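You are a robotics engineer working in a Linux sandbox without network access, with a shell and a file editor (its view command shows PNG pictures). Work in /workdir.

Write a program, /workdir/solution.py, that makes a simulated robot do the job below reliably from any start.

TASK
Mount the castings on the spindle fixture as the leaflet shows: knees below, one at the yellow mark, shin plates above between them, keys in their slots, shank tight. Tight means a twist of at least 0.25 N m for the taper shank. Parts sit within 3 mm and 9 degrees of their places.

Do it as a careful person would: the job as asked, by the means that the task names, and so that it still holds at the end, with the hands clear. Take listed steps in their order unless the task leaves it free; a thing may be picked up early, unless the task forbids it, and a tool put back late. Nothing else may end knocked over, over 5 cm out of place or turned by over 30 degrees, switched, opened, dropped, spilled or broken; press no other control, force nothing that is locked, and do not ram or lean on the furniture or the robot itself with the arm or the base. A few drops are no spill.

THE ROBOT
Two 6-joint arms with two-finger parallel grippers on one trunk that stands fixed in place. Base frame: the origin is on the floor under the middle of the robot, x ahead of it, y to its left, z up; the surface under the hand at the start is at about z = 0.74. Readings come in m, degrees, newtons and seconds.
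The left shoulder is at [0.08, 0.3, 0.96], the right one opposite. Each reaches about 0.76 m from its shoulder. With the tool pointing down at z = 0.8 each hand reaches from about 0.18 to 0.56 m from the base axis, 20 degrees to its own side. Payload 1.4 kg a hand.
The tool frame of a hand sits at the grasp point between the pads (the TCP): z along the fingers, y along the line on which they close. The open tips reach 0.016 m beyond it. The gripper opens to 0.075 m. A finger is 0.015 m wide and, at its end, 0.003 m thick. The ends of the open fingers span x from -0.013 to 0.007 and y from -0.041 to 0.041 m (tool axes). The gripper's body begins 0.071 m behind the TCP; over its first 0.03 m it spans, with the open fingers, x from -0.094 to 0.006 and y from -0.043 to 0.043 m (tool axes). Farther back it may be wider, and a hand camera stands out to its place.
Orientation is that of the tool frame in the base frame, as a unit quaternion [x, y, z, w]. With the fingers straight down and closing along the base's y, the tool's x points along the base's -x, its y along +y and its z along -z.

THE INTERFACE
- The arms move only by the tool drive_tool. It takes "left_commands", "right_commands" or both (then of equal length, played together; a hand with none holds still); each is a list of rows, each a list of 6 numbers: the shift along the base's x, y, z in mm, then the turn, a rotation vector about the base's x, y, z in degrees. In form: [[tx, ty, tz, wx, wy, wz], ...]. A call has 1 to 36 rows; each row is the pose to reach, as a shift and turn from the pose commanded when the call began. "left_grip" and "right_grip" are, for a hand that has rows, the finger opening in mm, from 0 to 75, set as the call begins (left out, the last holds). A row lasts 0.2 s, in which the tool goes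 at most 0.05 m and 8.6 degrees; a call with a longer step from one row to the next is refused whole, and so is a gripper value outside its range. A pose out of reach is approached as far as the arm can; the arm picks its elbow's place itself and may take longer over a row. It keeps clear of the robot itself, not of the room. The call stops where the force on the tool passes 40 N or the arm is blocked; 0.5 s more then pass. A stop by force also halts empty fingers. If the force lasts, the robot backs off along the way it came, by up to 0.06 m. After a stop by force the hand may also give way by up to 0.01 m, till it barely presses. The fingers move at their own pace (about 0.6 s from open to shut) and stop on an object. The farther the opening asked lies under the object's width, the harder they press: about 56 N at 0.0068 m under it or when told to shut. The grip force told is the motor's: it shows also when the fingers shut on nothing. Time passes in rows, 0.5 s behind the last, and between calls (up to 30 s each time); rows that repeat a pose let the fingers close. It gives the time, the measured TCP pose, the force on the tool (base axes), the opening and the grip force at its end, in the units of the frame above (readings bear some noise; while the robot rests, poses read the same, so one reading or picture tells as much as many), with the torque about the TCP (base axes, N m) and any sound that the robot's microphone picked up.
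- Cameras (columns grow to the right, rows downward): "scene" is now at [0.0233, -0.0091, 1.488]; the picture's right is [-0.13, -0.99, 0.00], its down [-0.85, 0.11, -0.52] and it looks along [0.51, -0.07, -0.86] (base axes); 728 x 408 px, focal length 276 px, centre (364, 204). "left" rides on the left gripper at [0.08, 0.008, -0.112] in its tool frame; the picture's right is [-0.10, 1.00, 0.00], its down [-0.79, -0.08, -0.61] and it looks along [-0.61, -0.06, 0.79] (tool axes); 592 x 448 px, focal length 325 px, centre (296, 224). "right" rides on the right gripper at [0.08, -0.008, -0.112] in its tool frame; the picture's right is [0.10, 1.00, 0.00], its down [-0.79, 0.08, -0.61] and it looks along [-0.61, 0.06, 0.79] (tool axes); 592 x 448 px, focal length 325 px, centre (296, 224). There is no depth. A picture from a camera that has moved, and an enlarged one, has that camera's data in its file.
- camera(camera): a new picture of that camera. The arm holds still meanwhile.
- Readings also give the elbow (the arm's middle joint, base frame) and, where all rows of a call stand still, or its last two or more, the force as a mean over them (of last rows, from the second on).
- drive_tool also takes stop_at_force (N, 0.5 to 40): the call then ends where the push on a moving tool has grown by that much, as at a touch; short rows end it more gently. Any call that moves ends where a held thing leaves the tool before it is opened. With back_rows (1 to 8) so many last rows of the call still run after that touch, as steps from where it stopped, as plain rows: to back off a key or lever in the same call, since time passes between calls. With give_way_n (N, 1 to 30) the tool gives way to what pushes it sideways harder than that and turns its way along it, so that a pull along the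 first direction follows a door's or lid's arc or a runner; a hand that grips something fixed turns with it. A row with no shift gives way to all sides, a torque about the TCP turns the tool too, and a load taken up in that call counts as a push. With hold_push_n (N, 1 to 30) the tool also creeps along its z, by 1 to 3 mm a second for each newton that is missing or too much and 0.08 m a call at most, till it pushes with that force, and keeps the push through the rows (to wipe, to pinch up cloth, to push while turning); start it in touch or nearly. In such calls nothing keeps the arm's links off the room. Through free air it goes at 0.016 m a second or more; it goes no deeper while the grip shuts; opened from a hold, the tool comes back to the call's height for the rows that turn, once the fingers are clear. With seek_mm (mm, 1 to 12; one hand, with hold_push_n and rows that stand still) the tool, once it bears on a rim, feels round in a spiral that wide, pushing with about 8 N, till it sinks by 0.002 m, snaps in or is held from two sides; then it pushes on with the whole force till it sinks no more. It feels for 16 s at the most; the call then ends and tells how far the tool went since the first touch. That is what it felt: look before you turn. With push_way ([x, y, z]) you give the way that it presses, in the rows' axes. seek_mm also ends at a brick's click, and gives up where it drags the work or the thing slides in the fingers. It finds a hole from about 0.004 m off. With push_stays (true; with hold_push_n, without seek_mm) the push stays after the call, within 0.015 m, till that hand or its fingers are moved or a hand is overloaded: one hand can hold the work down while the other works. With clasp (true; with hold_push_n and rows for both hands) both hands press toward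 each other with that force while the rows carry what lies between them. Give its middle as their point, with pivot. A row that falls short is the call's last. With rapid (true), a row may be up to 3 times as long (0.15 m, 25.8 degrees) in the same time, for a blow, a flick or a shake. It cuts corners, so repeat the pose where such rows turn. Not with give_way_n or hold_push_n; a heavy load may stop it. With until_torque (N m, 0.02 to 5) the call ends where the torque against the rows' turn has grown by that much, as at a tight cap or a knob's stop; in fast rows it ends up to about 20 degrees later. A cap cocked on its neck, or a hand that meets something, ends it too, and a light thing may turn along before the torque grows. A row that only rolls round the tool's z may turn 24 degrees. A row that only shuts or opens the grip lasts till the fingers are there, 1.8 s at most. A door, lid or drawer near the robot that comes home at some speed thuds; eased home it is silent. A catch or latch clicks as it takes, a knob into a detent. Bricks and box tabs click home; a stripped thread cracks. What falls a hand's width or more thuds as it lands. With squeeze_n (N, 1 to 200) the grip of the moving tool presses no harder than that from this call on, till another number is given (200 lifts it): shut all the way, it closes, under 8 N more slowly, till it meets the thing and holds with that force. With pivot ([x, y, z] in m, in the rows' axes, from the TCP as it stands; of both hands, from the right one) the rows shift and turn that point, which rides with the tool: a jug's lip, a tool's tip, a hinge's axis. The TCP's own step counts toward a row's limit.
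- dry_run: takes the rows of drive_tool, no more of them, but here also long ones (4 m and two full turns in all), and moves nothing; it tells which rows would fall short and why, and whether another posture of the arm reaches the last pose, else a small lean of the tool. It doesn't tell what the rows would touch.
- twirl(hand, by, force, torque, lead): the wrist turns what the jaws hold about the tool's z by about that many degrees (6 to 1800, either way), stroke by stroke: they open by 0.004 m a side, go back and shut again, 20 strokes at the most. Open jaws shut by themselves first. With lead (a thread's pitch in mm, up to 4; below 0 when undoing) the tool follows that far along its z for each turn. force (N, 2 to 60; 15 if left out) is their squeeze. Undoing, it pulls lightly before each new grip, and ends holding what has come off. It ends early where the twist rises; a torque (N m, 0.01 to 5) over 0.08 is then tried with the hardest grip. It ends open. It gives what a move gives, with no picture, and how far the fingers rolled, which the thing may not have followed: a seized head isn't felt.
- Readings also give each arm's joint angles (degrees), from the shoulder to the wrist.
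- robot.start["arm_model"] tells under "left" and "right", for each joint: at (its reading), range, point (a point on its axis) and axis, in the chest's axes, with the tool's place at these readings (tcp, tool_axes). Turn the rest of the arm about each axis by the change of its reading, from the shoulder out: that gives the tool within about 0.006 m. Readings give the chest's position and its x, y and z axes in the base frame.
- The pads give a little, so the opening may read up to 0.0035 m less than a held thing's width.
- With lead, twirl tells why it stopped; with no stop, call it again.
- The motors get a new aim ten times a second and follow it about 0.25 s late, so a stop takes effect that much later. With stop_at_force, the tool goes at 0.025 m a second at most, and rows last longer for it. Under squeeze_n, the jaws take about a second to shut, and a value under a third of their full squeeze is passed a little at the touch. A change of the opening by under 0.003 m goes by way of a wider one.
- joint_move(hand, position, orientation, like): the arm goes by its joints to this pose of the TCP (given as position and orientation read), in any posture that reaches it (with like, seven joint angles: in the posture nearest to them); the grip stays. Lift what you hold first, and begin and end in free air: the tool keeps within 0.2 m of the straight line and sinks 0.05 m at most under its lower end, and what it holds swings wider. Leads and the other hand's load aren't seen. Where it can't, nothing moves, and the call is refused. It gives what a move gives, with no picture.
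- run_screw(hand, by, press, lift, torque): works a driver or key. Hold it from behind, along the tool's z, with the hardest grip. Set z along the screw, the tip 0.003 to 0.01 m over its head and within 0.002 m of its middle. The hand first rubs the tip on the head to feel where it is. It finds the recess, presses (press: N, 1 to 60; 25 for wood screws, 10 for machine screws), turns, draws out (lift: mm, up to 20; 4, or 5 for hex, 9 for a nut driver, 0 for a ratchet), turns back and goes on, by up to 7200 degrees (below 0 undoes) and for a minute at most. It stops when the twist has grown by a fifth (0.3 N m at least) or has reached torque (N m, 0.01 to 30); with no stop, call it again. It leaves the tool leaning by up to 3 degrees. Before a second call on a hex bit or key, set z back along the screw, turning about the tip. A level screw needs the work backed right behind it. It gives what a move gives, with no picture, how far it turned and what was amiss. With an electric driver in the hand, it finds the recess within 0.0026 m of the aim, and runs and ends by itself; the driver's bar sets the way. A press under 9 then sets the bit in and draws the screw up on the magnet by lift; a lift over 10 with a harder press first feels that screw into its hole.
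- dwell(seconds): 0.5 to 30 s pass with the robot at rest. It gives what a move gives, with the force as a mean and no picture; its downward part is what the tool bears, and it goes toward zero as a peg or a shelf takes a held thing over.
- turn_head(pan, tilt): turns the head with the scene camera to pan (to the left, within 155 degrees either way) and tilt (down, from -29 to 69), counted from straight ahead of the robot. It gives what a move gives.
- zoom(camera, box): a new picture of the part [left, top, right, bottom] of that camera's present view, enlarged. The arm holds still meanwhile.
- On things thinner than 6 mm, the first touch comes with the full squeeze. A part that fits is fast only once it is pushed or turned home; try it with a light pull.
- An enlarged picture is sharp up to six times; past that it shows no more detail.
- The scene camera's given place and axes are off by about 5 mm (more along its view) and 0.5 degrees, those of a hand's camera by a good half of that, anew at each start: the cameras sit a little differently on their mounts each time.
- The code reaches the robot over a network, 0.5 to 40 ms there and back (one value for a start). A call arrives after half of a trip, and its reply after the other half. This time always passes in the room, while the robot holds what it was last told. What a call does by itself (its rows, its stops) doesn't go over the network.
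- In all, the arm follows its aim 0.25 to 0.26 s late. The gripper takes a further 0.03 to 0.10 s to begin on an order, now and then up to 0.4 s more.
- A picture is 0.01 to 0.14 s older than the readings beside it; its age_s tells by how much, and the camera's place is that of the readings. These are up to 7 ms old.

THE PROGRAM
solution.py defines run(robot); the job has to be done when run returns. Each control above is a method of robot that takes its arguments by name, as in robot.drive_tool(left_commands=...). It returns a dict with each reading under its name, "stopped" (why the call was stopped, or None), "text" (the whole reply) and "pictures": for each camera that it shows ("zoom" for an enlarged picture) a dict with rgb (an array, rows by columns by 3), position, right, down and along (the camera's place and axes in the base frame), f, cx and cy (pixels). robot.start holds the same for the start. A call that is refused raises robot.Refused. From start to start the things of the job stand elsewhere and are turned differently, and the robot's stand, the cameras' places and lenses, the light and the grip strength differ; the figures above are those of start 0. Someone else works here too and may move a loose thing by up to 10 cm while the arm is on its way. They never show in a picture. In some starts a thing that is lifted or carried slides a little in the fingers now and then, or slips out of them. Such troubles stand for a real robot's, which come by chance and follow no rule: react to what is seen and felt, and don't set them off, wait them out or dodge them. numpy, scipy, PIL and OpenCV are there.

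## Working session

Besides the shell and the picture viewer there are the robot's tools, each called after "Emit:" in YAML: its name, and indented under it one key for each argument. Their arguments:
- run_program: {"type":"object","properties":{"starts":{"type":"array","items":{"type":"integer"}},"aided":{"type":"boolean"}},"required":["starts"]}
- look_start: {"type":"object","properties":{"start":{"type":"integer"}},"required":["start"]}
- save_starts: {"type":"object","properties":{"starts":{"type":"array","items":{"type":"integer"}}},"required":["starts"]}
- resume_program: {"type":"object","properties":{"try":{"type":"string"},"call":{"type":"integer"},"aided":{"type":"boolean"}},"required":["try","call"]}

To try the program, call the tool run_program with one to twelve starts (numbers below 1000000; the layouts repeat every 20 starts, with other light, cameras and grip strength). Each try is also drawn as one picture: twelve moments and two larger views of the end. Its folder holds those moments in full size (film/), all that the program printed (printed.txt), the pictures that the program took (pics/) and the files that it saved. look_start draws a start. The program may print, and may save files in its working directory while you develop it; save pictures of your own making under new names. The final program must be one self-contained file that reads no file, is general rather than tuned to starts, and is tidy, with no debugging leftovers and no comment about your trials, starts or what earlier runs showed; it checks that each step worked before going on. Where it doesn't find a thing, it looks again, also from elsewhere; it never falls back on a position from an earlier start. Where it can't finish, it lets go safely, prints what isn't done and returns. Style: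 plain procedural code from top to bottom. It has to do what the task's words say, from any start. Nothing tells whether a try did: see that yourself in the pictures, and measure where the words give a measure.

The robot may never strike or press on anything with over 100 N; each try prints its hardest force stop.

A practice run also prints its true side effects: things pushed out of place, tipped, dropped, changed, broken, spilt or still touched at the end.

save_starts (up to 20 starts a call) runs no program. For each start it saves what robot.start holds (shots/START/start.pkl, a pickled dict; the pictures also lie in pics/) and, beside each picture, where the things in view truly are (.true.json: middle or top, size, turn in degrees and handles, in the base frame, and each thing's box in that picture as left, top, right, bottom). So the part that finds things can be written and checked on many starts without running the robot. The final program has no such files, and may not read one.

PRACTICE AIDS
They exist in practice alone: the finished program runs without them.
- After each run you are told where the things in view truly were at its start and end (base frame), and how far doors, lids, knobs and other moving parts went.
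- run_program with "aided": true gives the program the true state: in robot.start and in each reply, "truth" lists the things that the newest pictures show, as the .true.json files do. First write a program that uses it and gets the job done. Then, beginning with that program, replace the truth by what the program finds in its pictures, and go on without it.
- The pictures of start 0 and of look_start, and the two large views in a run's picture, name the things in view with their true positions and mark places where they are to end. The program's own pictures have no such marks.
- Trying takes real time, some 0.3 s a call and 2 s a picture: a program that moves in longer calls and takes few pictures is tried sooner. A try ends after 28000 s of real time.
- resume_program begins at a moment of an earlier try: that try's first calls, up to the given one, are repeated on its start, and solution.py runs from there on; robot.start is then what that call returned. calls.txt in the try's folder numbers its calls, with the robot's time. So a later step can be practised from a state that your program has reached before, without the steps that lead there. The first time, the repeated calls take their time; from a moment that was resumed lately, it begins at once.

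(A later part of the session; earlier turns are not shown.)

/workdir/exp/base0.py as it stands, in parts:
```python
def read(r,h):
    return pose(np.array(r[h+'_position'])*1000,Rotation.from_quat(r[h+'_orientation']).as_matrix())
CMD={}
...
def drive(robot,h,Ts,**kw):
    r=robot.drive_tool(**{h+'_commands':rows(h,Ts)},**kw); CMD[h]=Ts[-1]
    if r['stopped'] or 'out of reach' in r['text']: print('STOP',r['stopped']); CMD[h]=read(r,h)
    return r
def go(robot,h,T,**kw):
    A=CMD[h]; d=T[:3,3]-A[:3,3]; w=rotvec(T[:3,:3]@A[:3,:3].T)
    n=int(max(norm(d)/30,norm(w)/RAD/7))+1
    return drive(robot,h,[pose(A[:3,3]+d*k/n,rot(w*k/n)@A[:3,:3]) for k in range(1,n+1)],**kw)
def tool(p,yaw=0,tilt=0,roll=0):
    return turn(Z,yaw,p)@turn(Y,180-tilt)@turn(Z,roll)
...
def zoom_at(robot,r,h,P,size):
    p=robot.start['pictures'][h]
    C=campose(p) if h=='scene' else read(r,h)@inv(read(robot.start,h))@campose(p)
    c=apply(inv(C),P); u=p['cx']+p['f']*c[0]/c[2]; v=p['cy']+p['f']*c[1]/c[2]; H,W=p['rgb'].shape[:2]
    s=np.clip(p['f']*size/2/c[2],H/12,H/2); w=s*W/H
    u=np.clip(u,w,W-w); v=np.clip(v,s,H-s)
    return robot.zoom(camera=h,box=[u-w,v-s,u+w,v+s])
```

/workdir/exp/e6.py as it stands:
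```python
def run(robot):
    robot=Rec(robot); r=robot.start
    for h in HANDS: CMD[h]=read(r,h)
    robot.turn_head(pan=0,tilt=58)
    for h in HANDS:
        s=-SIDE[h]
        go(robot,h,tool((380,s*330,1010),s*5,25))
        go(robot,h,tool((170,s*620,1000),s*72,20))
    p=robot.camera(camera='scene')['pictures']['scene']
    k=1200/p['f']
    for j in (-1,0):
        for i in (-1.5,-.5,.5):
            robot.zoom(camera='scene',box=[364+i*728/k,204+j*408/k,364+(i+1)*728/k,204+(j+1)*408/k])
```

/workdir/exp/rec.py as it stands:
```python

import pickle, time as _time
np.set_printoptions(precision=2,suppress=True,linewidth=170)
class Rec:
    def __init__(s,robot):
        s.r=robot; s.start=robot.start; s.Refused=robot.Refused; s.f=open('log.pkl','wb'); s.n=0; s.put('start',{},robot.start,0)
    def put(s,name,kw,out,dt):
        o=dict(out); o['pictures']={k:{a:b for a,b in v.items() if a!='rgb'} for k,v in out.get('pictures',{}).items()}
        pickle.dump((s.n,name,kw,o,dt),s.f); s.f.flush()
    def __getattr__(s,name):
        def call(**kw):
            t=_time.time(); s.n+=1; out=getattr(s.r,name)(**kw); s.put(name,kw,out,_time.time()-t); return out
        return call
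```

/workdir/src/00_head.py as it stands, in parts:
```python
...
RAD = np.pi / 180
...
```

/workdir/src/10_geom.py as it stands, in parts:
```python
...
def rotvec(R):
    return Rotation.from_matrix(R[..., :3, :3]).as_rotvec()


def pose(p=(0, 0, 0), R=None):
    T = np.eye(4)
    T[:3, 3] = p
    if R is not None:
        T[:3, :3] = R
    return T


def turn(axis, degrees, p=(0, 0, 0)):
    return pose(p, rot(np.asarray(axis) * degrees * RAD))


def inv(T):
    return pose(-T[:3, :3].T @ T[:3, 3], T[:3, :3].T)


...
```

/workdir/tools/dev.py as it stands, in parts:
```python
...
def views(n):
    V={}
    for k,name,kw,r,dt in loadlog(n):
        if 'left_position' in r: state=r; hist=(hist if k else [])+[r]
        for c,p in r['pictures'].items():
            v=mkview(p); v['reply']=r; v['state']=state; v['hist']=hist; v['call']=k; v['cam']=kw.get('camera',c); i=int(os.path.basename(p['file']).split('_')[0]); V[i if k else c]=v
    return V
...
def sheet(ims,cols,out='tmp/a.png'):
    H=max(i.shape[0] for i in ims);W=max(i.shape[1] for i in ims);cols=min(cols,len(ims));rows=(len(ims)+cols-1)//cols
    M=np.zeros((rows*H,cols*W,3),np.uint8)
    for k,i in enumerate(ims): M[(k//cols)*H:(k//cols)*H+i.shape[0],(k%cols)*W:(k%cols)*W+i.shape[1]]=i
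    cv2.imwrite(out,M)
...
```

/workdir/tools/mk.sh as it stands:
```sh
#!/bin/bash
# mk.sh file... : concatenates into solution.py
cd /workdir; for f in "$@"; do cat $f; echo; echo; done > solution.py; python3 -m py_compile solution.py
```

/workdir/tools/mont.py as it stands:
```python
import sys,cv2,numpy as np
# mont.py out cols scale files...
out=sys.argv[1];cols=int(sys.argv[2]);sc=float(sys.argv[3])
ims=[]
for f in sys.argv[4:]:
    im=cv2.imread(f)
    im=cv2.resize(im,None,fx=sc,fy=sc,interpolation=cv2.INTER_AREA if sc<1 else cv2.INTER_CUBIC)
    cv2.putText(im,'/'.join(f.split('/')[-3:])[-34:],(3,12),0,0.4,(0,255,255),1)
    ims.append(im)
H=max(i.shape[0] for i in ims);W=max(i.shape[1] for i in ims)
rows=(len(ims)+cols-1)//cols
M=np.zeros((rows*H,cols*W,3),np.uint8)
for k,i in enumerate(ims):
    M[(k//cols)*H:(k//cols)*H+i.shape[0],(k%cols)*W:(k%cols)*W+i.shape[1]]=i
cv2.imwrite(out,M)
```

Emit:
run_program:
  starts: [0,1,2,3,4,5,6,7,8,9,10,11]

```text
start 0: the program ran to its end; ended at 10 s after 12 calls; force stops 0; side effects: none; picture: runs/009_start0/film.png
truly, at the start (base frame, m): star deck middle [0.568, -0.209, 0.752], turned -88.0 degrees; socket bush middle [0.307, -0.024, 0.757], turned -69.0 degrees; small knee casting middle [0.55, 0.271, 0.78], turned -33.0 degrees; socket bush middle [0.606, 0.016, 0.757], turned 54.0 degrees; small knee casting middle [0.592, 0.23, 0.781], turned -89.0 degrees; socket bush middle [0.393, -0.11, 0.757], turned 143.0 degrees; small knee casting middle [0.592, 0.144, 0.781], turned -83.0 degrees; star deck middle [0.624, -0.462, 0.752], turned 99.0 degrees; socket bush middle [0.434, 0.271, 0.757], turned -43.0 degrees; small shin plate middle [0.511, 0.314, 0.77], turned -99.0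 degrees; socket bush middle [0.48, 0.055, 0.757], turned 52.0 degrees; small shin plate middle [0.511, 0.229, 0.77], turned -80.0 degrees; socket bush middle [0.395, -0.17, 0.757], turned 162.0 degrees; small shin plate middle [0.512, 0.144, 0.77], turned -83.0 degrees; spacer tube middle [0.317, -0.126, 0.772], turned -148.0 degrees; collar middle [0.423, -0.252, 0.751], turned -154.0 degrees
truly, at the end (base frame, m): star deck middle [0.568, -0.209, 0.752], turned -88.0 degrees; socket bush middle [0.307, -0.024, 0.757], turned -69.0 degrees; small knee casting middle [0.55, 0.271, 0.78], turned -33.0 degrees; socket bush middle [0.606, 0.016, 0.757], turned 54.0 degrees; small knee casting middle [0.592, 0.23, 0.781], turned -89.0 degrees; socket bush middle [0.393, -0.11, 0.757], turned 143.0 degrees; small knee casting middle [0.592, 0.144, 0.781], turned -83.0 degrees; star deck middle [0.624, -0.462, 0.752], turned 99.0 degrees; socket bush middle [0.434, 0.271, 0.757], turned -43.0 degrees; small shin plate middle [0.511, 0.314, 0.77], turned -99.0 degrees; socket bush middle [0.48, 0.055, 0.757], turned 52.0 degrees; small shin plate middle [0.511, 0.229, 0.77], turned -80.0 degrees; socket bush middle [0.395, -0.17, 0.757], turned 162.0 degrees; small shin plate middle [0.512, 0.144, 0.77], turned -83.0 degrees; spacer tube middle [0.317, -0.126, 0.772], turned -148.0 degrees; collar middle [0.423, -0.252, 0.751], turned -154.0 degrees

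start 1: the program ran to its end; ended at 10 s after 12 calls; force stops 0; side effects: none; picture: runs/009_start1/film.png
truly, at the start (base frame, m): star deck middle [0.482, -0.109, 0.752], turned -100.0 degrees; socket bush middle [0.369, 0.384, 0.757], turned 72.0 degrees; small knee casting middle [0.616, 0.451, 0.781], turned -96.0 degrees; socket bush middle [0.347, 0.116, 0.757], turned 82.0 degrees; small knee casting middle [0.632, 0.352, 0.781], turned -95.0 degrees; socket bush middle [0.377, 0.017, 0.757], turned -122.0 degrees; small knee casting middle [0.624, 0.28, 0.781], turned -80.0 degrees; star deck middle [0.626, -0.354, 0.752], turned -22.0 degrees; socket bush middle [0.42, 0.375, 0.757], turned 64.0 degrees; small shin plate middle [0.536, 0.447, 0.77], turned -96.0 degrees; socket bush middle [0.401, 0.465, 0.757], turned 98.0 degrees; small shin plate middle [0.54, 0.362, 0.77], turned -88.0 degrees; socket bush middle [0.301, 0.203, 0.757], turned 49.0 degrees; small shin plate middle [0.543, 0.277, 0.77], turned -80.0 degrees; spacer tube middle [0.643, 0.094, 0.772], turned -169.0 degrees; collar middle [0.366, -0.298, 0.751], turned -24.0 degrees
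truly, at the end (base frame, m): star deck middle [0.482, -0.109, 0.752], turned -100.0 degrees; socket bush middle [0.369, 0.384, 0.757], turned 72.0 degrees; small knee casting middle [0.616, 0.451, 0.781], turned -96.0 degrees; socket bush middle [0.347, 0.116, 0.757], turned 82.0 degrees; small knee casting middle [0.632, 0.352, 0.781], turned -95.0 degrees; socket bush middle [0.377, 0.017, 0.757], turned -122.0 degrees; small knee casting middle [0.624, 0.28, 0.781], turned -80.0 degrees; star deck middle [0.626, -0.354, 0.752], turned -22.0 degrees; socket bush middle [0.42, 0.375, 0.757], turned 64.0 degrees; small shin plate middle [0.536, 0.447, 0.77], turned -96.0 degrees; socket bush middle [0.401, 0.465, 0.757], turned 98.0 degrees; small shin plate middle [0.54, 0.362, 0.77], turned -88.0 degrees; socket bush middle [0.301, 0.203, 0.757], turned 49.0 degrees; small shin plate middle [0.543, 0.277, 0.77], turned -80.0 degrees; spacer tube middle [0.643, 0.094, 0.772], turned -169.0 degrees; collar middle [0.366, -0.298, 0.751], turned -24.0 degrees

start 2: the program ran to its end; ended at 10 s after 12 calls; force stops 0; side effects: none; picture: runs/009_start2/film.png
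truly, at the start (base frame, m): star deck middle [0.547, -0.297, 0.752], turned -31.0 degrees; socket bush middle [0.471, 0.176, 0.757], turned -132.0 degrees; small knee casting middle [0.637, 0.265, 0.781], turned -99.0 degrees; socket bush middle [0.364, -0.012, 0.757], turned 127.0 degrees; small knee casting middle [0.599, 0.193, 0.77], turned -69.0 degrees; socket bush middle [0.383, -0.22, 0.757], turned 99.0 degrees; small knee casting middle [0.637, 0.095, 0.781], turned -83.0 degrees; star deck middle [0.555, -0.504, 0.752], turned 3.0 degrees; socket bush middle [0.391, 0.198, 0.757], turned 155.0 degrees; small shin plate middle [0.557, 0.265, 0.77], turned -99.0 degrees; socket bush middle [0.759, 0.165, 0.757], turned -177.0 degrees; small shin plate middle [0.556, 0.179, 0.77], turned -80.0 degrees; socket bush middle [0.406, 0.255, 0.757], turned 101.0 degrees; small shin plate middle [0.557, 0.095, 0.77], turned -83.0 degrees; spacer tube middle [0.376, -0.118, 0.772], turned -50.0 degrees; rack flange middle [0.387, -0.394, 0.745], turned -29.0 degrees
truly, at the end (base frame, m): star deck middle [0.547, -0.297, 0.752], turned -31.0 degrees; socket bush middle [0.471, 0.176, 0.757], turned -132.0 degrees; small knee casting middle [0.637, 0.265, 0.781], turned -99.0 degrees; socket bush middle [0.364, -0.012, 0.757], turned 127.0 degrees; small knee casting middle [0.599, 0.193, 0.77], turned -69.0 degrees; socket bush middle [0.383, -0.22, 0.757], turned 99.0 degrees; small knee casting middle [0.637, 0.095, 0.781], turned -83.0 degrees; star deck middle [0.555, -0.504, 0.752], turned 3.0 degrees; socket bush middle [0.391, 0.198, 0.757], turned 155.0 degrees; small shin plate middle [0.557, 0.265, 0.77], turned -99.0 degrees; socket bush middle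 [0.759, 0.165, 0.757], turned -177.0 degrees; small shin plate middle [0.556, 0.179, 0.77], turned -80.0 degrees; socket bush middle [0.406, 0.255, 0.757], turned 101.0 degrees; small shin plate middle [0.557, 0.095, 0.77], turned -83.0 degrees; spacer tube middle [0.376, -0.118, 0.772], turned -50.0 degrees; collar middle [0.404, -0.6, 0.751], turned -84.0 degrees

start 3: the program ran to its end; ended at 10 s after 12 calls; force stops 0; side effects: none; picture: runs/009_start3/film.png
truly, at the start (base frame, m): star deck middle [0.524, -0.187, 0.752], turned 2.0 degrees; socket bush middle [0.313, 0.105, 0.757], turned 24.0 degrees; small knee casting middle [0.585, 0.395, 0.781], turned -99.0 degrees; socket bush middle [0.736, 0.272, 0.757], turned -166.0 degrees; small knee casting middle [0.585, 0.31, 0.781], turned -91.0 degrees; socket bush middle [0.601, 0.038, 0.757], turned 180.0 degrees; small knee casting middle [0.586, 0.225, 0.781], turned -83.0 degrees; star deck middle [0.6, -0.405, 0.752], turned -146.0 degrees; socket bush middle [0.353, 0.15, 0.757], turned 164.0 degrees; small shin plate middle [0.504, 0.394, 0.77], turned -99.0 degrees; socket bush middle [0.338, 0.03, 0.757], turned -114.0 degrees; small shin plate middle [0.505, 0.309, 0.77], turned -91.0 degrees; socket bush middle [0.333, -0.018, 0.757], turned -84.0 degrees; small shin plate middle [0.493, 0.2, 0.77], turned -153.0 degrees; spacer tube middle [0.652, -0.25, 0.772], turned 131.0 degrees; collar middle [0.377, -0.12, 0.751], turned 34.0 degrees
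truly, at the end (base frame, m): star deck middle [0.524, -0.187, 0.752], turned 2.0 degrees; socket bush middle [0.313, 0.105, 0.757], turned 24.0 degrees; small knee casting middle [0.585, 0.395, 0.781], turned -99.0 degrees; socket bush middle [0.736, 0.272, 0.757], turned -166.0 degrees; small knee casting middle [0.585, 0.31, 0.781], turned -91.0 degrees; socket bush middle [0.601, 0.038, 0.757], turned 180.0 degrees; small knee casting middle [0.586, 0.225, 0.781], turned -83.0 degrees; star deck middle [0.6, -0.405, 0.752], turned -146.0 degrees; socket bush middle [0.353, 0.15, 0.757], turned 164.0 degrees; small shin plate middle [0.504, 0.394, 0.77], turned -99.0 degrees; socket bush middle [0.338, 0.03, 0.757], turned -114.0 degrees; small shin plate middle [0.505, 0.309, 0.77], turned -91.0 degrees; socket bush middle [0.333, -0.018, 0.757], turned -84.0 degrees; small shin plate middle [0.493, 0.2, 0.77], turned -153.0 degrees; spacer tube middle [0.652, -0.25, 0.772], turned 131.0 degrees; collar middle [0.377, -0.12, 0.751], turned 34.0 degrees

start 4: the program ran to its end; ended at 10 s after 12 calls; force stops 0; side effects: none; picture: runs/009_start4/film.png
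truly, at the start (base frame, m): star deck middle [0.561, -0.109, 0.752], turned 113.0 degrees; socket bush middle [0.338, 0.226, 0.757], turned 147.0 degrees; small knee casting middle [0.578, 0.501, 0.781], turned -103.0 degrees; socket bush middle [0.44, 0.251, 0.757], turned 64.0 degrees; socket bush middle [0.382, 0.057, 0.757], turned -53.0 degrees; small knee casting middle [0.566, 0.331, 0.781], turned -87.0 degrees; star deck middle [0.6, -0.381, 0.752], turned 38.0 degrees; socket bush middle [0.334, 0.357, 0.757], turned -37.0 degrees; small shin plate middle [0.498, 0.507, 0.77], turned -103.0 degrees; socket bush middle [0.315, 0.161, 0.757], turned -54.0 degrees; small shin plate middle [0.492, 0.422, 0.77], turned -95.0 degrees; socket bush middle [0.541, 0.249, 0.757], turned 48.0 degrees; small shin plate middle [0.486, 0.337, 0.77], turned -87.0 degrees; spacer tube middle [0.62, 0.184, 0.772], turned -144.0 degrees; collar middle [0.384, -0.208, 0.751], turned 81.0 degrees; rack flange middle [0.366, -0.318, 0.745], turned -103.0 degrees
truly, at the end (base frame, m): star deck middle [0.561, -0.109, 0.752], turned 113.0 degrees; socket bush middle [0.338, 0.226, 0.757], turned 147.0 degrees; small knee casting middle [0.578, 0.501, 0.781], turned -103.0 degrees; socket bush middle [0.44, 0.251, 0.757], turned 64.0 degrees; small knee casting middle [0.572, 0.416, 0.781], turned -95.0 degrees; socket bush middle [0.382, 0.057, 0.757], turned -53.0 degrees; small knee casting middle [0.566, 0.331, 0.781], turned -87.0 degrees; star deck middle [0.6, -0.381, 0.752], turned 38.0 degrees; socket bush middle [0.334, 0.357, 0.757], turned -37.0 degrees; small shin plate middle [0.498, 0.507, 0.77], turned -103.0 degrees; socket bush middle [0.315, 0.161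, 0.757], turned -54.0 degrees; small shin plate middle [0.492, 0.422, 0.77], turned -95.0 degrees; socket bush middle [0.541, 0.249, 0.757], turned 48.0 degrees; small shin plate middle [0.486, 0.337, 0.77], turned -87.0 degrees; spacer tube middle [0.62, 0.184, 0.772], turned -144.0 degrees; collar middle [0.384, -0.208, 0.751], turned 81.0 degrees

start 5: the program ran to its end; ended at 10 s after 12 calls; force stops 0; side effects: none; picture: runs/009_start5/film.png
truly, at the start (base frame, m): star deck middle [0.503, -0.275, 0.752], turned -23.0 degrees; socket bush middle [0.275, 0.339, 0.757], turned 156.0 degrees; small knee casting middle [0.575, 0.195, 0.781], turned -106.0 degrees; socket bush middle [0.348, -0.11, 0.757], turned -92.0 degrees; small knee casting middle [0.564, 0.11, 0.781], turned -98.0 degrees; socket bush middle [0.321, 0.083, 0.757], turned -122.0 degrees; small knee casting middle [0.455, 0.007, 0.781], turned -18.0 degrees; star deck middle [0.495, -0.459, 0.752], turned -180.0 degrees; socket bush middle [0.318, -0.052, 0.757], turned 11.0 degrees; small shin plate middle [0.495, 0.205, 0.77], turned -106.0 degrees; socket bush middle [0.373, 0.369, 0.757], turned 46.0 degrees; small shin plate middle [0.484, 0.12, 0.77], turned -98.0 degrees; socket bush middle [0.339, -0.166, 0.757], turned -129.0 degrees; small shin plate middle [0.474, 0.037, 0.77], turned -110.0 degrees; spacer tube middle [0.26, -0.167, 0.772], turned 139.0 degrees; rack flange middle [0.298, -0.412, 0.745], turned 96.0 degrees
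truly, at the end (base frame, m): star deck middle [0.503, -0.275, 0.752], turned -23.0 degrees; socket bush middle [0.275, 0.339, 0.757], turned 156.0 degrees; small knee casting middle [0.575, 0.195, 0.781], turned -106.0 degrees; socket bush middle [0.348, -0.11, 0.757], turned -92.0 degrees; small knee casting middle [0.564, 0.11, 0.781], turned -98.0 degrees; socket bush middle [0.321, 0.083, 0.757], turned -122.0 degrees; small knee casting middle [0.455, 0.007, 0.781], turned -18.0 degrees; star deck middle [0.495, -0.459, 0.752], turned -180.0 degrees; socket bush middle [0.318, -0.052, 0.757], turned 11.0 degrees; small shin plate middle [0.495, 0.205, 0.77], turned -106.0 degrees; socket bush middle [0.373, 0.369, 0.757], turned 46.0 degrees; small shin plate middle [0.484, 0.12, 0.77], turned -98.0 degrees; socket bush middle [0.339, -0.166, 0.757], turned -129.0 degrees; small shin plate middle [0.474, 0.037, 0.77], turned -110.0 degrees; spacer tube middle [0.26, -0.167, 0.772], turned 139.0 degrees; collar middle [0.271, -0.553, 0.751], turned 99.0 degrees

start 6: the program ran to its end; ended at 10 s after 12 calls; force stops 0; side effects: none; picture: runs/009_start6/film.png
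truly, at the start (base frame, m): star deck middle [0.603, -0.284, 0.752], turned -119.0 degrees; socket bush middle [0.373, 0.331, 0.757], turned -179.0 degrees; small knee casting middle [0.577, 0.357, 0.781], turned -92.0 degrees; socket bush middle [0.569, 0.049, 0.757], turned -103.0 degrees; small knee casting middle [0.588, 0.273, 0.781], turned -84.0 degrees; socket bush middle [0.368, 0.179, 0.757], turned -107.0 degrees; small knee casting middle [0.598, 0.188, 0.781], turned -76.0 degrees; star deck middle [0.502, -0.536, 0.752], turned 33.0 degrees; socket bush middle [0.419, 0.282, 0.757], turned 130.0 degrees; small shin plate middle [0.498, 0.348, 0.77], turned -92.0 degrees; socket bush middle [0.3, 0.089, 0.757], turned 159.0 degrees; small shin plate middle [0.508, 0.263, 0.77], turned -84.0 degrees; socket bush middle [0.311, 0.037, 0.757], turned 177.0 degrees; small shin plate middle [0.518, 0.178, 0.77], turned -76.0 degrees; spacer tube middle [0.464, -0.305, 0.772], turned -174.0 degrees; collar middle [0.356, -0.422, 0.751], turned -173.0 degrees
truly, at the end (base frame, m): star deck middle [0.603, -0.284, 0.752], turned -119.0 degrees; socket bush middle [0.373, 0.331, 0.757], turned -179.0 degrees; small knee casting middle [0.577, 0.357, 0.781], turned -92.0 degrees; socket bush middle [0.569, 0.049, 0.757], turned -103.0 degrees; small knee casting middle [0.588, 0.273, 0.781], turned -84.0 degrees; socket bush middle [0.368, 0.179, 0.757], turned -107.0 degrees; small knee casting middle [0.598, 0.188, 0.781], turned -76.0 degrees; star deck middle [0.502, -0.536, 0.752], turned 33.0 degrees; socket bush middle [0.419, 0.282, 0.757], turned 130.0 degrees; small shin plate middle [0.498, 0.348, 0.77], turned -92.0 degrees; socket bush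 middle [0.3, 0.089, 0.757], turned 159.0 degrees; small shin plate middle [0.508, 0.263, 0.77], turned -84.0 degrees; socket bush middle [0.311, 0.037, 0.757], turned 177.0 degrees; small shin plate middle [0.518, 0.178, 0.77], turned -76.0 degrees; spacer tube middle [0.464, -0.305, 0.772], turned -174.0 degrees; collar middle [0.356, -0.422, 0.751], turned -173.0 degrees

start 7: the program ran to its end; ended at 10 s after 12 calls; force stops 0; side effects: none; picture: runs/009_start7/film.png
truly, at the start (base frame, m): star deck middle [0.651, -0.331, 0.752], turned -7.0 degrees; socket bush middle [0.357, 0.079, 0.757], turned -83.0 degrees; small knee casting middle [0.579, 0.268, 0.781], turned -95.0 degrees; socket bush middle [0.385, 0.162, 0.757], turned -157.0 degrees; small knee casting middle [0.585, 0.183, 0.781], turned -87.0 degrees; socket bush middle [0.435, -0.041, 0.757], turned -31.0 degrees; small knee casting middle [0.604, 0.108, 0.781], turned -38.0 degrees; star deck middle [0.622, -0.542, 0.752], turned -11.0 degrees; socket bush middle [0.416, 0.207, 0.757], turned -31.0 degrees; small shin plate middle [0.499, 0.263, 0.77], turned -95.0 degrees; socket bush middle [0.414, -0.142, 0.757], turned 176.0 degrees; small shin plate middle [0.505, 0.178, 0.77], turned -87.0 degrees; socket bush middle [0.38, -0.103, 0.757], turned -26.0 degrees; small shin plate middle [0.526, 0.073, 0.77], turned 95.0 degrees; spacer tube middle [0.499, -0.045, 0.772], turned 24.0 degrees; collar middle [0.472, -0.521, 0.751], turned -20.0 degrees
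truly, at the end (base frame, m): star deck middle [0.651, -0.331, 0.752], turned -7.0 degrees; socket bush middle [0.357, 0.079, 0.757], turned -83.0 degrees; small knee casting middle [0.579, 0.268, 0.781], turned -95.0 degrees; socket bush middle [0.385, 0.162, 0.757], turned -157.0 degrees; small knee casting middle [0.585, 0.183, 0.781], turned -87.0 degrees; socket bush middle [0.435, -0.041, 0.757], turned -31.0 degrees; small knee casting middle [0.604, 0.108, 0.781], turned -38.0 degrees; star deck middle [0.622, -0.542, 0.752], turned -11.0 degrees; socket bush middle [0.416, 0.207, 0.757], turned -31.0 degrees; small shin plate middle [0.499, 0.263, 0.77], turned -95.0 degrees; socket bush middle [0.414, -0.142, 0.757], turned 176.0 degrees; small shin plate middle [0.505, 0.178, 0.77], turned -87.0 degrees; socket bush middle [0.38, -0.103, 0.757], turned -26.0 degrees; small shin plate middle [0.526, 0.073, 0.77], turned 95.0 degrees; spacer tube middle [0.499, -0.045, 0.772], turned 24.0 degrees; collar middle [0.472, -0.521, 0.751], turned -20.0 degrees

start 8: the program ran to its end; ended at 10 s after 12 calls; force stops 0; side effects: none; picture: runs/009_start8/film.png
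truly, at the start (base frame, m): star deck middle [0.551, -0.25, 0.752], turned -101.0 degrees; socket bush middle [0.354, 0.388, 0.757], turned 38.0 degrees; small knee casting middle [0.564, 0.357, 0.781], turned -109.0 degrees; socket bush middle [0.371, 0.034, 0.757], turned 34.0 degrees; small knee casting middle [0.549, 0.273, 0.781], turned -101.0 degrees; socket bush middle [0.638, -0.015, 0.757], turned -110.0 degrees; small knee casting middle [0.534, 0.189, 0.781], turned -93.0 degrees; star deck middle [0.416, -0.455, 0.752], turned 174.0 degrees; socket bush middle [0.428, 0.497, 0.757], turned -18.0 degrees; small shin plate middle [0.465, 0.361, 0.77], turned 158.0 degrees; socket bush middle [0.307, 0.085, 0.757], turned 121.0 degrees; small shin plate middle [0.47, 0.287, 0.77], turned -101.0 degrees; socket bush middle [0.615, 0.081, 0.757], turned -121.0 degrees; small shin plate middle [0.455, 0.203, 0.77], turned -93.0 degrees; spacer tube middle [0.585, -0.1, 0.772], turned 176.0 degrees; collar middle [0.378, -0.11, 0.751], turned 155.0 degrees
truly, at the end (base frame, m): star deck middle [0.551, -0.25, 0.752], turned -101.0 degrees; socket bush middle [0.354, 0.388, 0.757], turned 38.0 degrees; small knee casting middle [0.564, 0.357, 0.781], turned -109.0 degrees; socket bush middle [0.371, 0.034, 0.757], turned 34.0 degrees; small knee casting middle [0.549, 0.273, 0.781], turned -101.0 degrees; socket bush middle [0.638, -0.015, 0.757], turned -110.0 degrees; small knee casting middle [0.534, 0.189, 0.781], turned -93.0 degrees; star deck middle [0.416, -0.455, 0.752], turned 174.0 degrees; socket bush middle [0.428, 0.497, 0.757], turned -18.0 degrees; small shin plate middle [0.465, 0.361, 0.77], turned 158.0 degrees; socket bush middle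 [0.307, 0.085, 0.757], turned 121.0 degrees; small shin plate middle [0.47, 0.287, 0.77], turned -101.0 degrees; socket bush middle [0.615, 0.081, 0.757], turned -121.0 degrees; small shin plate middle [0.455, 0.203, 0.77], turned -93.0 degrees; spacer tube middle [0.585, -0.1, 0.772], turned 176.0 degrees; collar middle [0.378, -0.11, 0.751], turned 155.0 degrees

start 9: the program ran to its end; ended at 10 s after 12 calls; force stops 0; side effects: none; picture: runs/009_start9/film.png
truly, at the start (base frame, m): star deck middle [0.484, -0.276, 0.752], turned 0.0 degrees; socket bush middle [0.394, 0.114, 0.757], turned 167.0 degrees; small knee casting middle [0.649, 0.261, 0.781], turned -104.0 degrees; socket bush middle [0.481, 0.286, 0.757], turned -150.0 degrees; small knee casting middle [0.641, 0.176, 0.781], turned -96.0 degrees; socket bush middle [0.349, 0.065, 0.757], turned 68.0 degrees; small knee casting middle [0.634, 0.091, 0.781], turned -88.0 degrees; star deck middle [0.494, -0.52, 0.752], turned 55.0 degrees; socket bush middle [0.35, 0.263, 0.757], turned -11.0 degrees; small shin plate middle [0.572, 0.291, 0.77], turned 65.0 degrees; socket bush middle [0.48, 0.17, 0.757], turned -88.0 degrees; small shin plate middle [0.561, 0.182, 0.77], turned -96.0 degrees; socket bush middle [0.45, 0.216, 0.757], turned -33.0 degrees; small shin plate middle [0.554, 0.098, 0.77], turned -88.0 degrees; spacer tube middle [0.605, -0.006, 0.772], turned 169.0 degrees; collar middle [0.339, -0.254, 0.751], turned -103.0 degrees
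truly, at the end (base frame, m): star deck middle [0.484, -0.276, 0.752], turned 0.0 degrees; socket bush middle [0.394, 0.114, 0.757], turned 167.0 degrees; small knee casting middle [0.649, 0.261, 0.781], turned -104.0 degrees; socket bush middle [0.481, 0.286, 0.757], turned -150.0 degrees; small knee casting middle [0.641, 0.176, 0.781], turned -96.0 degrees; socket bush middle [0.349, 0.065, 0.757], turned 68.0 degrees; small knee casting middle [0.634, 0.091, 0.781], turned -88.0 degrees; star deck middle [0.494, -0.52, 0.752], turned 55.0 degrees; socket bush middle [0.35, 0.263, 0.757], turned -11.0 degrees; small shin plate middle [0.572, 0.291, 0.77], turned 65.0 degrees; socket bush middle [0.48, 0.17, 0.757], turned -88.0 degrees; small shin plate middle [0.561, 0.182, 0.77], turned -96.0 degrees; socket bush middle [0.45, 0.216, 0.757], turned -33.0 degrees; small shin plate middle [0.554, 0.098, 0.77], turned -88.0 degrees; spacer tube middle [0.605, -0.006, 0.772], turned 169.0 degrees; collar middle [0.339, -0.254, 0.751], turned -103.0 degrees

start 10: the program ran to its end; ended at 10 s after 12 calls; force stops 0; side effects: none; picture: runs/009_start10/film.png
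truly, at the start (base frame, m): star deck middle [0.475, -0.261, 0.752], turned -123.0 degrees; socket bush middle [0.336, -0.024, 0.757], turned 10.0 degrees; small knee casting middle [0.615, 0.235, 0.781], turned -104.0 degrees; socket bush middle [0.383, 0.265, 0.757], turned -61.0 degrees; small knee casting middle [0.608, 0.15, 0.781], turned -96.0 degrees; socket bush middle [0.648, -0.015, 0.757], turned 65.0 degrees; small knee casting middle [0.601, 0.065, 0.781], turned -88.0 degrees; star deck middle [0.486, -0.491, 0.752], turned 70.0 degrees; socket bush middle [0.431, 0.374, 0.757], turned -130.0 degrees; small shin plate middle [0.535, 0.241, 0.77], turned -104.0 degrees; socket bush middle [0.409, 0.143, 0.757], turned 178.0 degrees; small shin plate middle [0.528, 0.156, 0.77], turned -96.0 degrees; socket bush middle [0.386, -0.04, 0.757], turned -35.0 degrees; small shin plate middle [0.521, 0.071, 0.77], turned -88.0 degrees; spacer tube middle [0.299, -0.2, 0.772], turned -88.0 degrees; collar middle [0.31, -0.356, 0.751], turned -126.0 degrees
truly, at the end (base frame, m): star deck middle [0.475, -0.261, 0.752], turned -123.0 degrees; socket bush middle [0.336, -0.024, 0.757], turned 10.0 degrees; small knee casting middle [0.615, 0.235, 0.781], turned -104.0 degrees; socket bush middle [0.383, 0.265, 0.757], turned -61.0 degrees; small knee casting middle [0.608, 0.15, 0.781], turned -96.0 degrees; socket bush middle [0.648, -0.015, 0.757], turned 65.0 degrees; small knee casting middle [0.601, 0.065, 0.781], turned -88.0 degrees; star deck middle [0.486, -0.491, 0.752], turned 70.0 degrees; socket bush middle [0.431, 0.374, 0.757], turned -130.0 degrees; small shin plate middle [0.535, 0.241, 0.77], turned -104.0 degrees; socket bush middle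 [0.409, 0.143, 0.757], turned 178.0 degrees; small shin plate middle [0.528, 0.156, 0.77], turned -96.0 degrees; socket bush middle [0.386, -0.04, 0.757], turned -35.0 degrees; small shin plate middle [0.521, 0.071, 0.77], turned -88.0 degrees; spacer tube middle [0.299, -0.2, 0.772], turned -88.0 degrees; collar middle [0.31, -0.356, 0.751], turned -126.0 degrees

start 11: the program ran to its end; ended at 10 s after 12 calls; force stops 0; side effects: none; picture: runs/009_start11/film.png
truly, at the start (base frame, m): star deck middle [0.607, -0.239, 0.752], turned 156.0 degrees; socket bush middle [0.463, 0.152, 0.757], turned -133.0 degrees; small knee casting middle [0.657, 0.318, 0.781], turned -103.0 degrees; small knee casting middle [0.651, 0.233, 0.781], turned -95.0 degrees; socket bush middle [0.521, 0.056, 0.757], turned 1.0 degrees; small knee casting middle [0.646, 0.148, 0.781], turned -87.0 degrees; star deck middle [0.541, -0.481, 0.752], turned 26.0 degrees; socket bush middle [0.409, 0.121, 0.757], turned -50.0 degrees; small shin plate middle [0.576, 0.323, 0.77], turned -103.0 degrees; socket bush middle [0.352, 0.343, 0.757], turned -75.0 degrees; small shin plate middle [0.571, 0.238, 0.77], turned -95.0 degrees; socket bush middle [0.36, 0.044, 0.757], turned 37.0 degrees; small shin plate middle [0.547, 0.137, 0.77], turned 32.0 degrees; spacer tube middle [0.439, -0.118, 0.772], turned 121.0 degrees; collar middle [0.373, -0.349, 0.751], turned 109.0 degrees; rack flange middle [0.357, -0.43, 0.745], turned 164.0 degrees
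truly, at the end (base frame, m): star deck middle [0.607, -0.239, 0.752], turned 156.0 degrees; socket bush middle [0.463, 0.152, 0.757], turned -133.0 degrees; small knee casting middle [0.657, 0.318, 0.781], turned -103.0 degrees; socket bush middle [0.549, 0.44, 0.757], turned 109.0 degrees; small knee casting middle [0.651, 0.233, 0.781], turned -95.0 degrees; socket bush middle [0.521, 0.056, 0.757], turned 1.0 degrees; small knee casting middle [0.646, 0.148, 0.781], turned -87.0 degrees; star deck middle [0.541, -0.481, 0.752], turned 26.0 degrees; socket bush middle [0.409, 0.121, 0.757], turned -50.0 degrees; small shin plate middle [0.576, 0.323, 0.77], turned -103.0 degrees; socket bush middle [0.352, 0.343, 0.757], turned -75.0 degrees; small shin plate middle [0.571, 0.238, 0.77], turned -95.0 degrees; socket bush middle [0.36, 0.044, 0.757], turned 37.0 degrees; small shin plate middle [0.547, 0.137, 0.77], turned 32.0 degrees; spacer tube middle [0.439, -0.118, 0.772], turned 121.0 degrees; collar middle [0.373, -0.349, 0.751], turned 109.0 degrees
```

```bash
cd /workdir
for d in runs/009_start*; do echo $(stat -c %y $d/pics/* | cut -c15-19 | sort | sed -n '1p;$p'); done | sort | tr '\n' ';'
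cat >> tools/dev.py <<'E'
def mosaic(n):
    V=views(n); T=[V[i] for i in V if isinstance(i,int)][1:7]
    return dict(T[0],rgb=np.vstack([np.hstack([t['rgb'] for t in T[k:k+3]]) for k in (0,3)]),levels={}),T
E
cat > tmp/t.py <<'E'
exec(open('/workdir/tools/dev.py').read())
ims=[]
for s in range(12):
    m,T=mosaic((9,s)); ims.append(cv2.resize(m['rgb'][:,:,::-1],None,fx=.3,fy=.3,interpolation=cv2.INTER_AREA))
    if s==0: print([(t['f'],t['centre']) for t in T],T[0]['T'])
sheet(ims,3)
E
python3 tmp/t.py
```

```text
00:00 00:00;00:00 00:00;00:00 00:00;00:00 00:00;00:00 00:00;00:00 00:00;00:00 00:00;00:00 00:00;00:00 00:00;00:00 00:00;00:00 00:00;00:00 00:00;[(1200.1, array([1091.5,  407.4])), (1200.1, array([363.5, 407.4])), (1200.1, array([-364.5,  407.4])), (1200.1, array([1091.5,   -0.4])), (1200.1, array([363.5,  -0.4])), (1200.1, array([-364.5,   -0.4]))] [[  -0.     -0.85    0.53   24.9 ]
 [  -1.      0.     -0.     -0.2 ]
 [   0.     -0.53   -0.85 1489.  ]
 [   0.      0.      0.      1.  ]]
```

View /workdir/tmp/a.png

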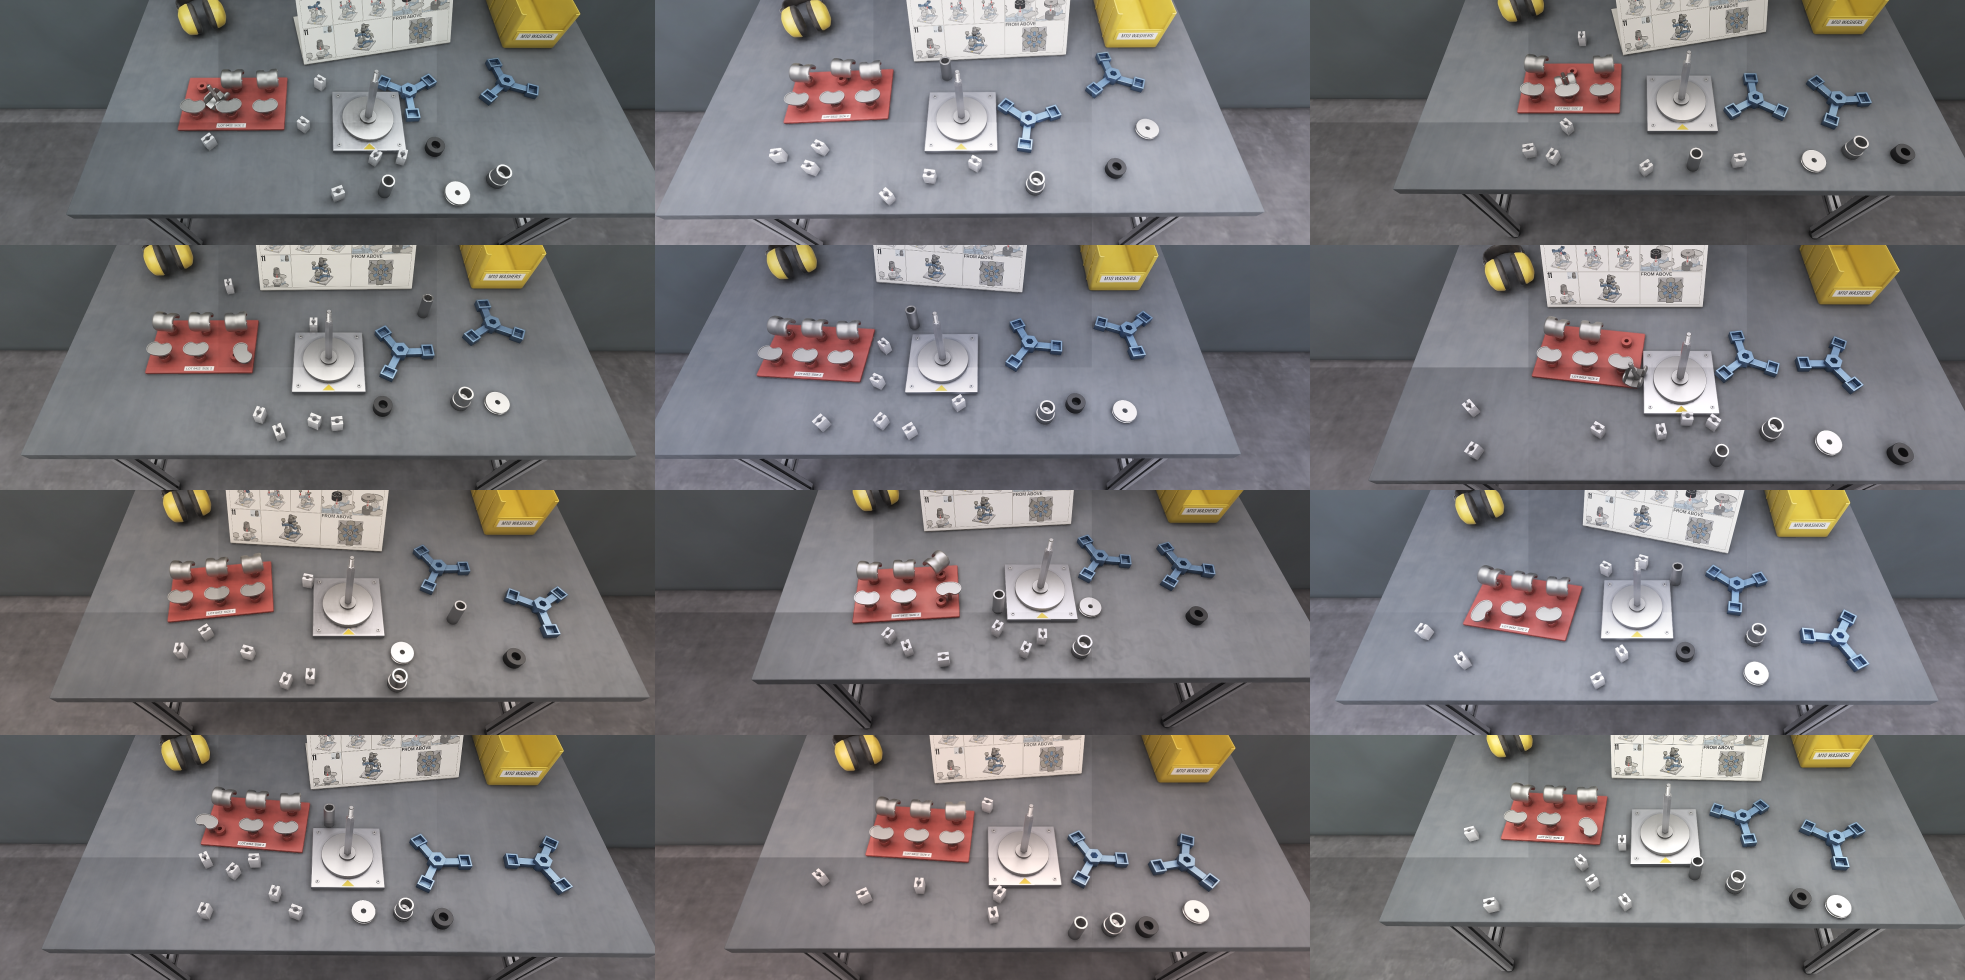

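```bash
cd /workdir; cat >> exp/e6.py <<'E'
    if abs(robot.start['head pan, tilt'][1]-68.8)<.05:
        h='right'
        go(robot,h,tool((380,-330,1010),-5,25))
        go(robot,h,tool((400,-126,920),30,55))
        go(robot,h,tool((466,-88,870),30,55))
        r=drive(robot,h,[CMD[h]]*4,right_grip=0); print(r['right_grip_width'],r['right_moment'])
        for a in (10,20,0,-10,-20,0):
            r=go(robot,h,turn(Z,a,(459,-92,0))@pose((-459,92,0))@tool((466,-88,870),30,55)); print(a,r['right_grip_width'],r['right_moment'],rotvec(read(r,h)@inv(CMD[h]))/RAD)
            zoom_at(robot,r,h,(459,-92,800),120)
        r=drive(robot,h,[CMD[h]]*4,right_grip=60)
E
tools/mk.sh src/00* src/10* src/20* exp/rec.py exp/base0.py exp/e6.py
```

```text
(no output)
```

Emit:
run_program:
  starts: [13,15,16,17]

```text
start 13: the program ran to its end; ended at 10 s after 12 calls; force stops 0; side effects: none; picture: runs/010_start13/film.png
truly, at the start (base frame, m): star deck middle [0.513, -0.16, 0.752], turned -109.0 degrees; socket bush middle [0.316, 0.141, 0.757], turned 10.0 degrees; small knee casting middle [0.583, 0.328, 0.78], turned 12.0 degrees; socket bush middle [0.402, 0.146, 0.757], turned 51.0 degrees; small knee casting middle [0.62, 0.273, 0.781], turned -76.0 degrees; socket bush middle [0.354, 0.026, 0.757], turned 0.0 degrees; small knee casting middle [0.614, 0.188, 0.781], turned -87.0 degrees; star deck middle [0.583, -0.485, 0.752], turned 70.0 degrees; socket bush middle [0.315, 0.202, 0.757], turned -117.0 degrees; small shin plate middle [0.547, 0.364, 0.77], turned -103.0 degrees; socket bush middle [0.539, 0.504, 0.757], turned -63.0 degrees; small shin plate middle [0.54, 0.279, 0.77], turned -95.0 degrees; socket bush middle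 [0.322, 0.403, 0.757], turned -123.0 degrees; small shin plate middle [0.534, 0.194, 0.77], turned -87.0 degrees; spacer tube middle [0.629, 0.027, 0.772], turned 49.0 degrees; collar middle [0.403, -0.344, 0.751], turned 9.0 degrees
truly, at the end (base frame, m): star deck middle [0.513, -0.16, 0.752], turned -109.0 degrees; socket bush middle [0.316, 0.141, 0.757], turned 10.0 degrees; small knee casting middle [0.583, 0.328, 0.78], turned 12.0 degrees; socket bush middle [0.402, 0.146, 0.757], turned 51.0 degrees; small knee casting middle [0.62, 0.273, 0.781], turned -76.0 degrees; socket bush middle [0.354, 0.026, 0.757], turned 0.0 degrees; small knee casting middle [0.614, 0.188, 0.781], turned -87.0 degrees; star deck middle [0.583, -0.485, 0.752], turned 70.0 degrees; socket bush middle [0.315, 0.202, 0.757], turned -117.0 degrees; small shin plate middle [0.547, 0.364, 0.77], turned -103.0 degrees; socket bush middle [0.539, 0.504, 0.757], turned -63.0 degrees; small shin plate middle [0.54, 0.279, 0.77], turned -95.0 degrees; socket bush middle [0.322, 0.403, 0.757], turned -123.0 degrees; small shin plate middle [0.534, 0.194, 0.77], turned -87.0 degrees; spacer tube middle [0.629, 0.027, 0.772], turned 49.0 degrees; collar middle [0.403, -0.344, 0.751], turned 9.0 degrees

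start 15: the program ran to its end; ended at 10 s after 12 calls; force stops 0; side effects: none; picture: runs/010_start15/film.png
truly, at the start (base frame, m): star deck middle [0.557, -0.183, 0.752], turned -143.0 degrees; socket bush middle [0.368, 0.171, 0.757], turned -1.0 degrees; small knee casting middle [0.594, 0.39, 0.781], turned -86.0 degrees; socket bush middle [0.327, 0.053, 0.757], turned 49.0 degrees; small knee casting middle [0.613, 0.307, 0.781], turned -78.0 degrees; socket bush middle [0.546, 0.127, 0.757], turned 93.0 degrees; small knee casting middle [0.765, 0.322, 0.759], turned 132.0 degrees; star deck middle [0.492, -0.466, 0.752], turned 42.0 degrees; socket bush middle [0.307, 0.208, 0.757], turned -76.0 degrees; small shin plate middle [0.516, 0.372, 0.77], turned -86.0 degrees; socket bush middle [0.431, 0.385, 0.757], turned 70.0 degrees; small shin plate middle [0.535, 0.289, 0.77], turned -78.0 degrees; socket bush middle [0.333, 0.258, 0.757], turned 6.0 degrees; small shin plate middle [0.554, 0.206, 0.77], turned -70.0 degrees; spacer tube middle [0.404, -0.132, 0.772], turned -113.0 degrees; collar middle [0.35, -0.066, 0.751], turned 76.0 degrees
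truly, at the end (base frame, m): star deck middle [0.557, -0.183, 0.752], turned -143.0 degrees; socket bush middle [0.368, 0.171, 0.757], turned -1.0 degrees; small knee casting middle [0.594, 0.39, 0.781], turned -86.0 degrees; socket bush middle [0.327, 0.053, 0.757], turned 49.0 degrees; small knee casting middle [0.613, 0.307, 0.781], turned -78.0 degrees; socket bush middle [0.546, 0.127, 0.757], turned 93.0 degrees; small knee casting middle [0.765, 0.322, 0.759], turned 132.0 degrees; star deck middle [0.492, -0.466, 0.752], turned 42.0 degrees; socket bush middle [0.307, 0.208, 0.757], turned -76.0 degrees; small shin plate middle [0.516, 0.372, 0.77], turned -86.0 degrees; socket bush middle [0.431, 0.385, 0.757], turned 70.0 degrees; small shin plate middle [0.535, 0.289, 0.77], turned -78.0 degrees; socket bush middle [0.333, 0.258, 0.757], turned 6.0 degrees; small shin plate middle [0.554, 0.206, 0.77], turned -70.0 degrees; spacer tube middle [0.404, -0.132, 0.772], turned -113.0 degrees; collar middle [0.35, -0.066, 0.751], turned 76.0 degrees

start 16: the program ran to its end; ended at 10 s after 12 calls; force stops 0; side effects: none; picture: runs/010_start16/film.png
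truly, at the start (base frame, m): star deck middle [0.536, -0.215, 0.752], turned -109.0 degrees; socket bush middle [0.747, 0.17, 0.757], turned 100.0 degrees; small knee casting middle [0.576, 0.292, 0.781], turned -97.0 degrees; socket bush middle [0.415, 0.246, 0.757], turned -137.0 degrees; small knee casting middle [0.579, 0.207, 0.781], turned -89.0 degrees; socket bush middle [0.371, 0.085, 0.757], turned 92.0 degrees; small knee casting middle [0.61, 0.081, 0.767], turned 171.0 degrees; star deck middle [0.58, -0.481, 0.752], turned -153.0 degrees; socket bush middle [0.425, 0.119, 0.757], turned 117.0 degrees; small shin plate middle [0.496, 0.289, 0.77], turned -97.0 degrees; socket bush middle [0.39, 0.036, 0.757], turned 6.0 degrees; small shin plate middle [0.498, 0.204, 0.77], turned -89.0 degrees; socket bush middle [0.373, 0.175, 0.757], turned -175.0 degrees; small shin plate middle [0.497, 0.095, 0.77], turned 39.0 degrees; spacer tube middle [0.381, -0.351, 0.772], turned 56.0 degrees; collar middle [0.343, -0.031, 0.751], turned 21.0 degrees
truly, at the end (base frame, m): star deck middle [0.536, -0.215, 0.752], turned -109.0 degrees; socket bush middle [0.747, 0.17, 0.757], turned 100.0 degrees; small knee casting middle [0.576, 0.292, 0.781], turned -97.0 degrees; socket bush middle [0.415, 0.246, 0.757], turned -137.0 degrees; small knee casting middle [0.579, 0.207, 0.781], turned -89.0 degrees; socket bush middle [0.371, 0.085, 0.757], turned 92.0 degrees; small knee casting middle [0.61, 0.081, 0.767], turned 171.0 degrees; star deck middle [0.58, -0.481, 0.752], turned -153.0 degrees; socket bush middle [0.425, 0.119, 0.757], turned 117.0 degrees; small shin plate middle [0.496, 0.289, 0.77], turned -97.0 degrees; socket bush middle [0.39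, 0.036, 0.757], turned 6.0 degrees; small shin plate middle [0.498, 0.204, 0.77], turned -89.0 degrees; socket bush middle [0.373, 0.175, 0.757], turned -175.0 degrees; small shin plate middle [0.497, 0.095, 0.77], turned 39.0 degrees; spacer tube middle [0.381, -0.351, 0.772], turned 56.0 degrees; collar middle [0.343, -0.031, 0.751], turned 21.0 degrees

start 17: the program ran to its end; ended at 26 s after 29 calls; force stops 0; side effects: none; picture: runs/010_start17/film.png
truly, at the start (base frame, m): star deck middle [0.466, -0.274, 0.752], turned 108.0 degrees; socket bush middle [0.331, 0.119, 0.757], turned -111.0 degrees; small knee casting middle [0.548, 0.263, 0.781], turned -97.0 degrees; socket bush middle [0.386, 0.132, 0.757], turned 103.0 degrees; small knee casting middle [0.551, 0.178, 0.781], turned -89.0 degrees; socket bush middle [0.552, -0.037, 0.757], turned -26.0 degrees; small knee casting middle [0.554, 0.093, 0.781], turned -81.0 degrees; star deck middle [0.53, -0.535, 0.752], turned 52.0 degrees; socket bush middle [0.356, 0.317, 0.757], turned -159.0 degrees; small shin plate middle [0.468, 0.26, 0.77], turned -97.0 degrees; socket bush middle [0.47, 0.017, 0.757], turned 77.0 degrees; small shin plate middle [0.471, 0.175, 0.77], turned -89.0 degrees; socket bush middle [0.303, 0.359, 0.757], turned -44.0 degrees; small shin plate middle [0.474, 0.09, 0.77], turned -81.0 degrees; spacer tube middle [0.314, -0.185, 0.772], turned 127.0 degrees; collar middle [0.301, -0.307, 0.751], turned -14.0 degrees
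truly, at the end (base frame, m): star deck middle [0.466, -0.274, 0.752], turned 108.0 degrees; socket bush middle [0.331, 0.119, 0.757], turned -111.0 degrees; small knee casting middle [0.548, 0.263, 0.781], turned -97.0 degrees; socket bush middle [0.386, 0.132, 0.757], turned 103.0 degrees; small knee casting middle [0.551, 0.178, 0.781], turned -89.0 degrees; socket bush middle [0.552, -0.037, 0.757], turned -26.0 degrees; small knee casting middle [0.554, 0.093, 0.781], turned -81.0 degrees; socket bush middle [0.356, 0.317, 0.757], turned -159.0 degrees; small shin plate middle [0.468, 0.26, 0.77], turned -97.0 degrees; socket bush middle [0.47, 0.017, 0.757], turned 77.0 degrees; small shin plate middle [0.471, 0.175, 0.77], turned -89.0 degrees; socket bush middle [0.303, 0.359, 0.757], turned -44.0 degrees; small shin plate middle [0.474, 0.09, 0.77], turned -81.0 degrees; spacer tube middle [0.314, -0.185, 0.772], turned 127.0 degrees; collar middle [0.301, -0.307, 0.751], turned -14.0 degrees; rack flange middle [0.368, -0.437, 0.745], turned 20.0 degrees
0.0161 [-0.17, -0.1, -0.21]
10 0.0158 [0.01, 0.14, -0.27] [ 0.25  0.23 -2.22]
20 0.0145 [-0.16, 0.14, -0.51] [ 0.46  0.   -1.75]
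0 0.0149 [0.0, -0.01, 0.65] [-0.78 -1.7   2.77]
-10 0.0148 [-0.28, -0.14, 0.44] [-0.99 -1.54  2.64]
-20 0.0135 [-0.55, -0.13, 0.09] [-1.02 -1.56  1.17]
0 0.0144 [-0.18, 0.09, -0.92] [ 0.92 -1.53 -3.68]
```

```bash
cd /workdir; python3 tools/mont.py tmp/a.png 3 0.6 $(ls runs/010_start17/pics/*.png | tail -6)
```

```text
(no output)
```

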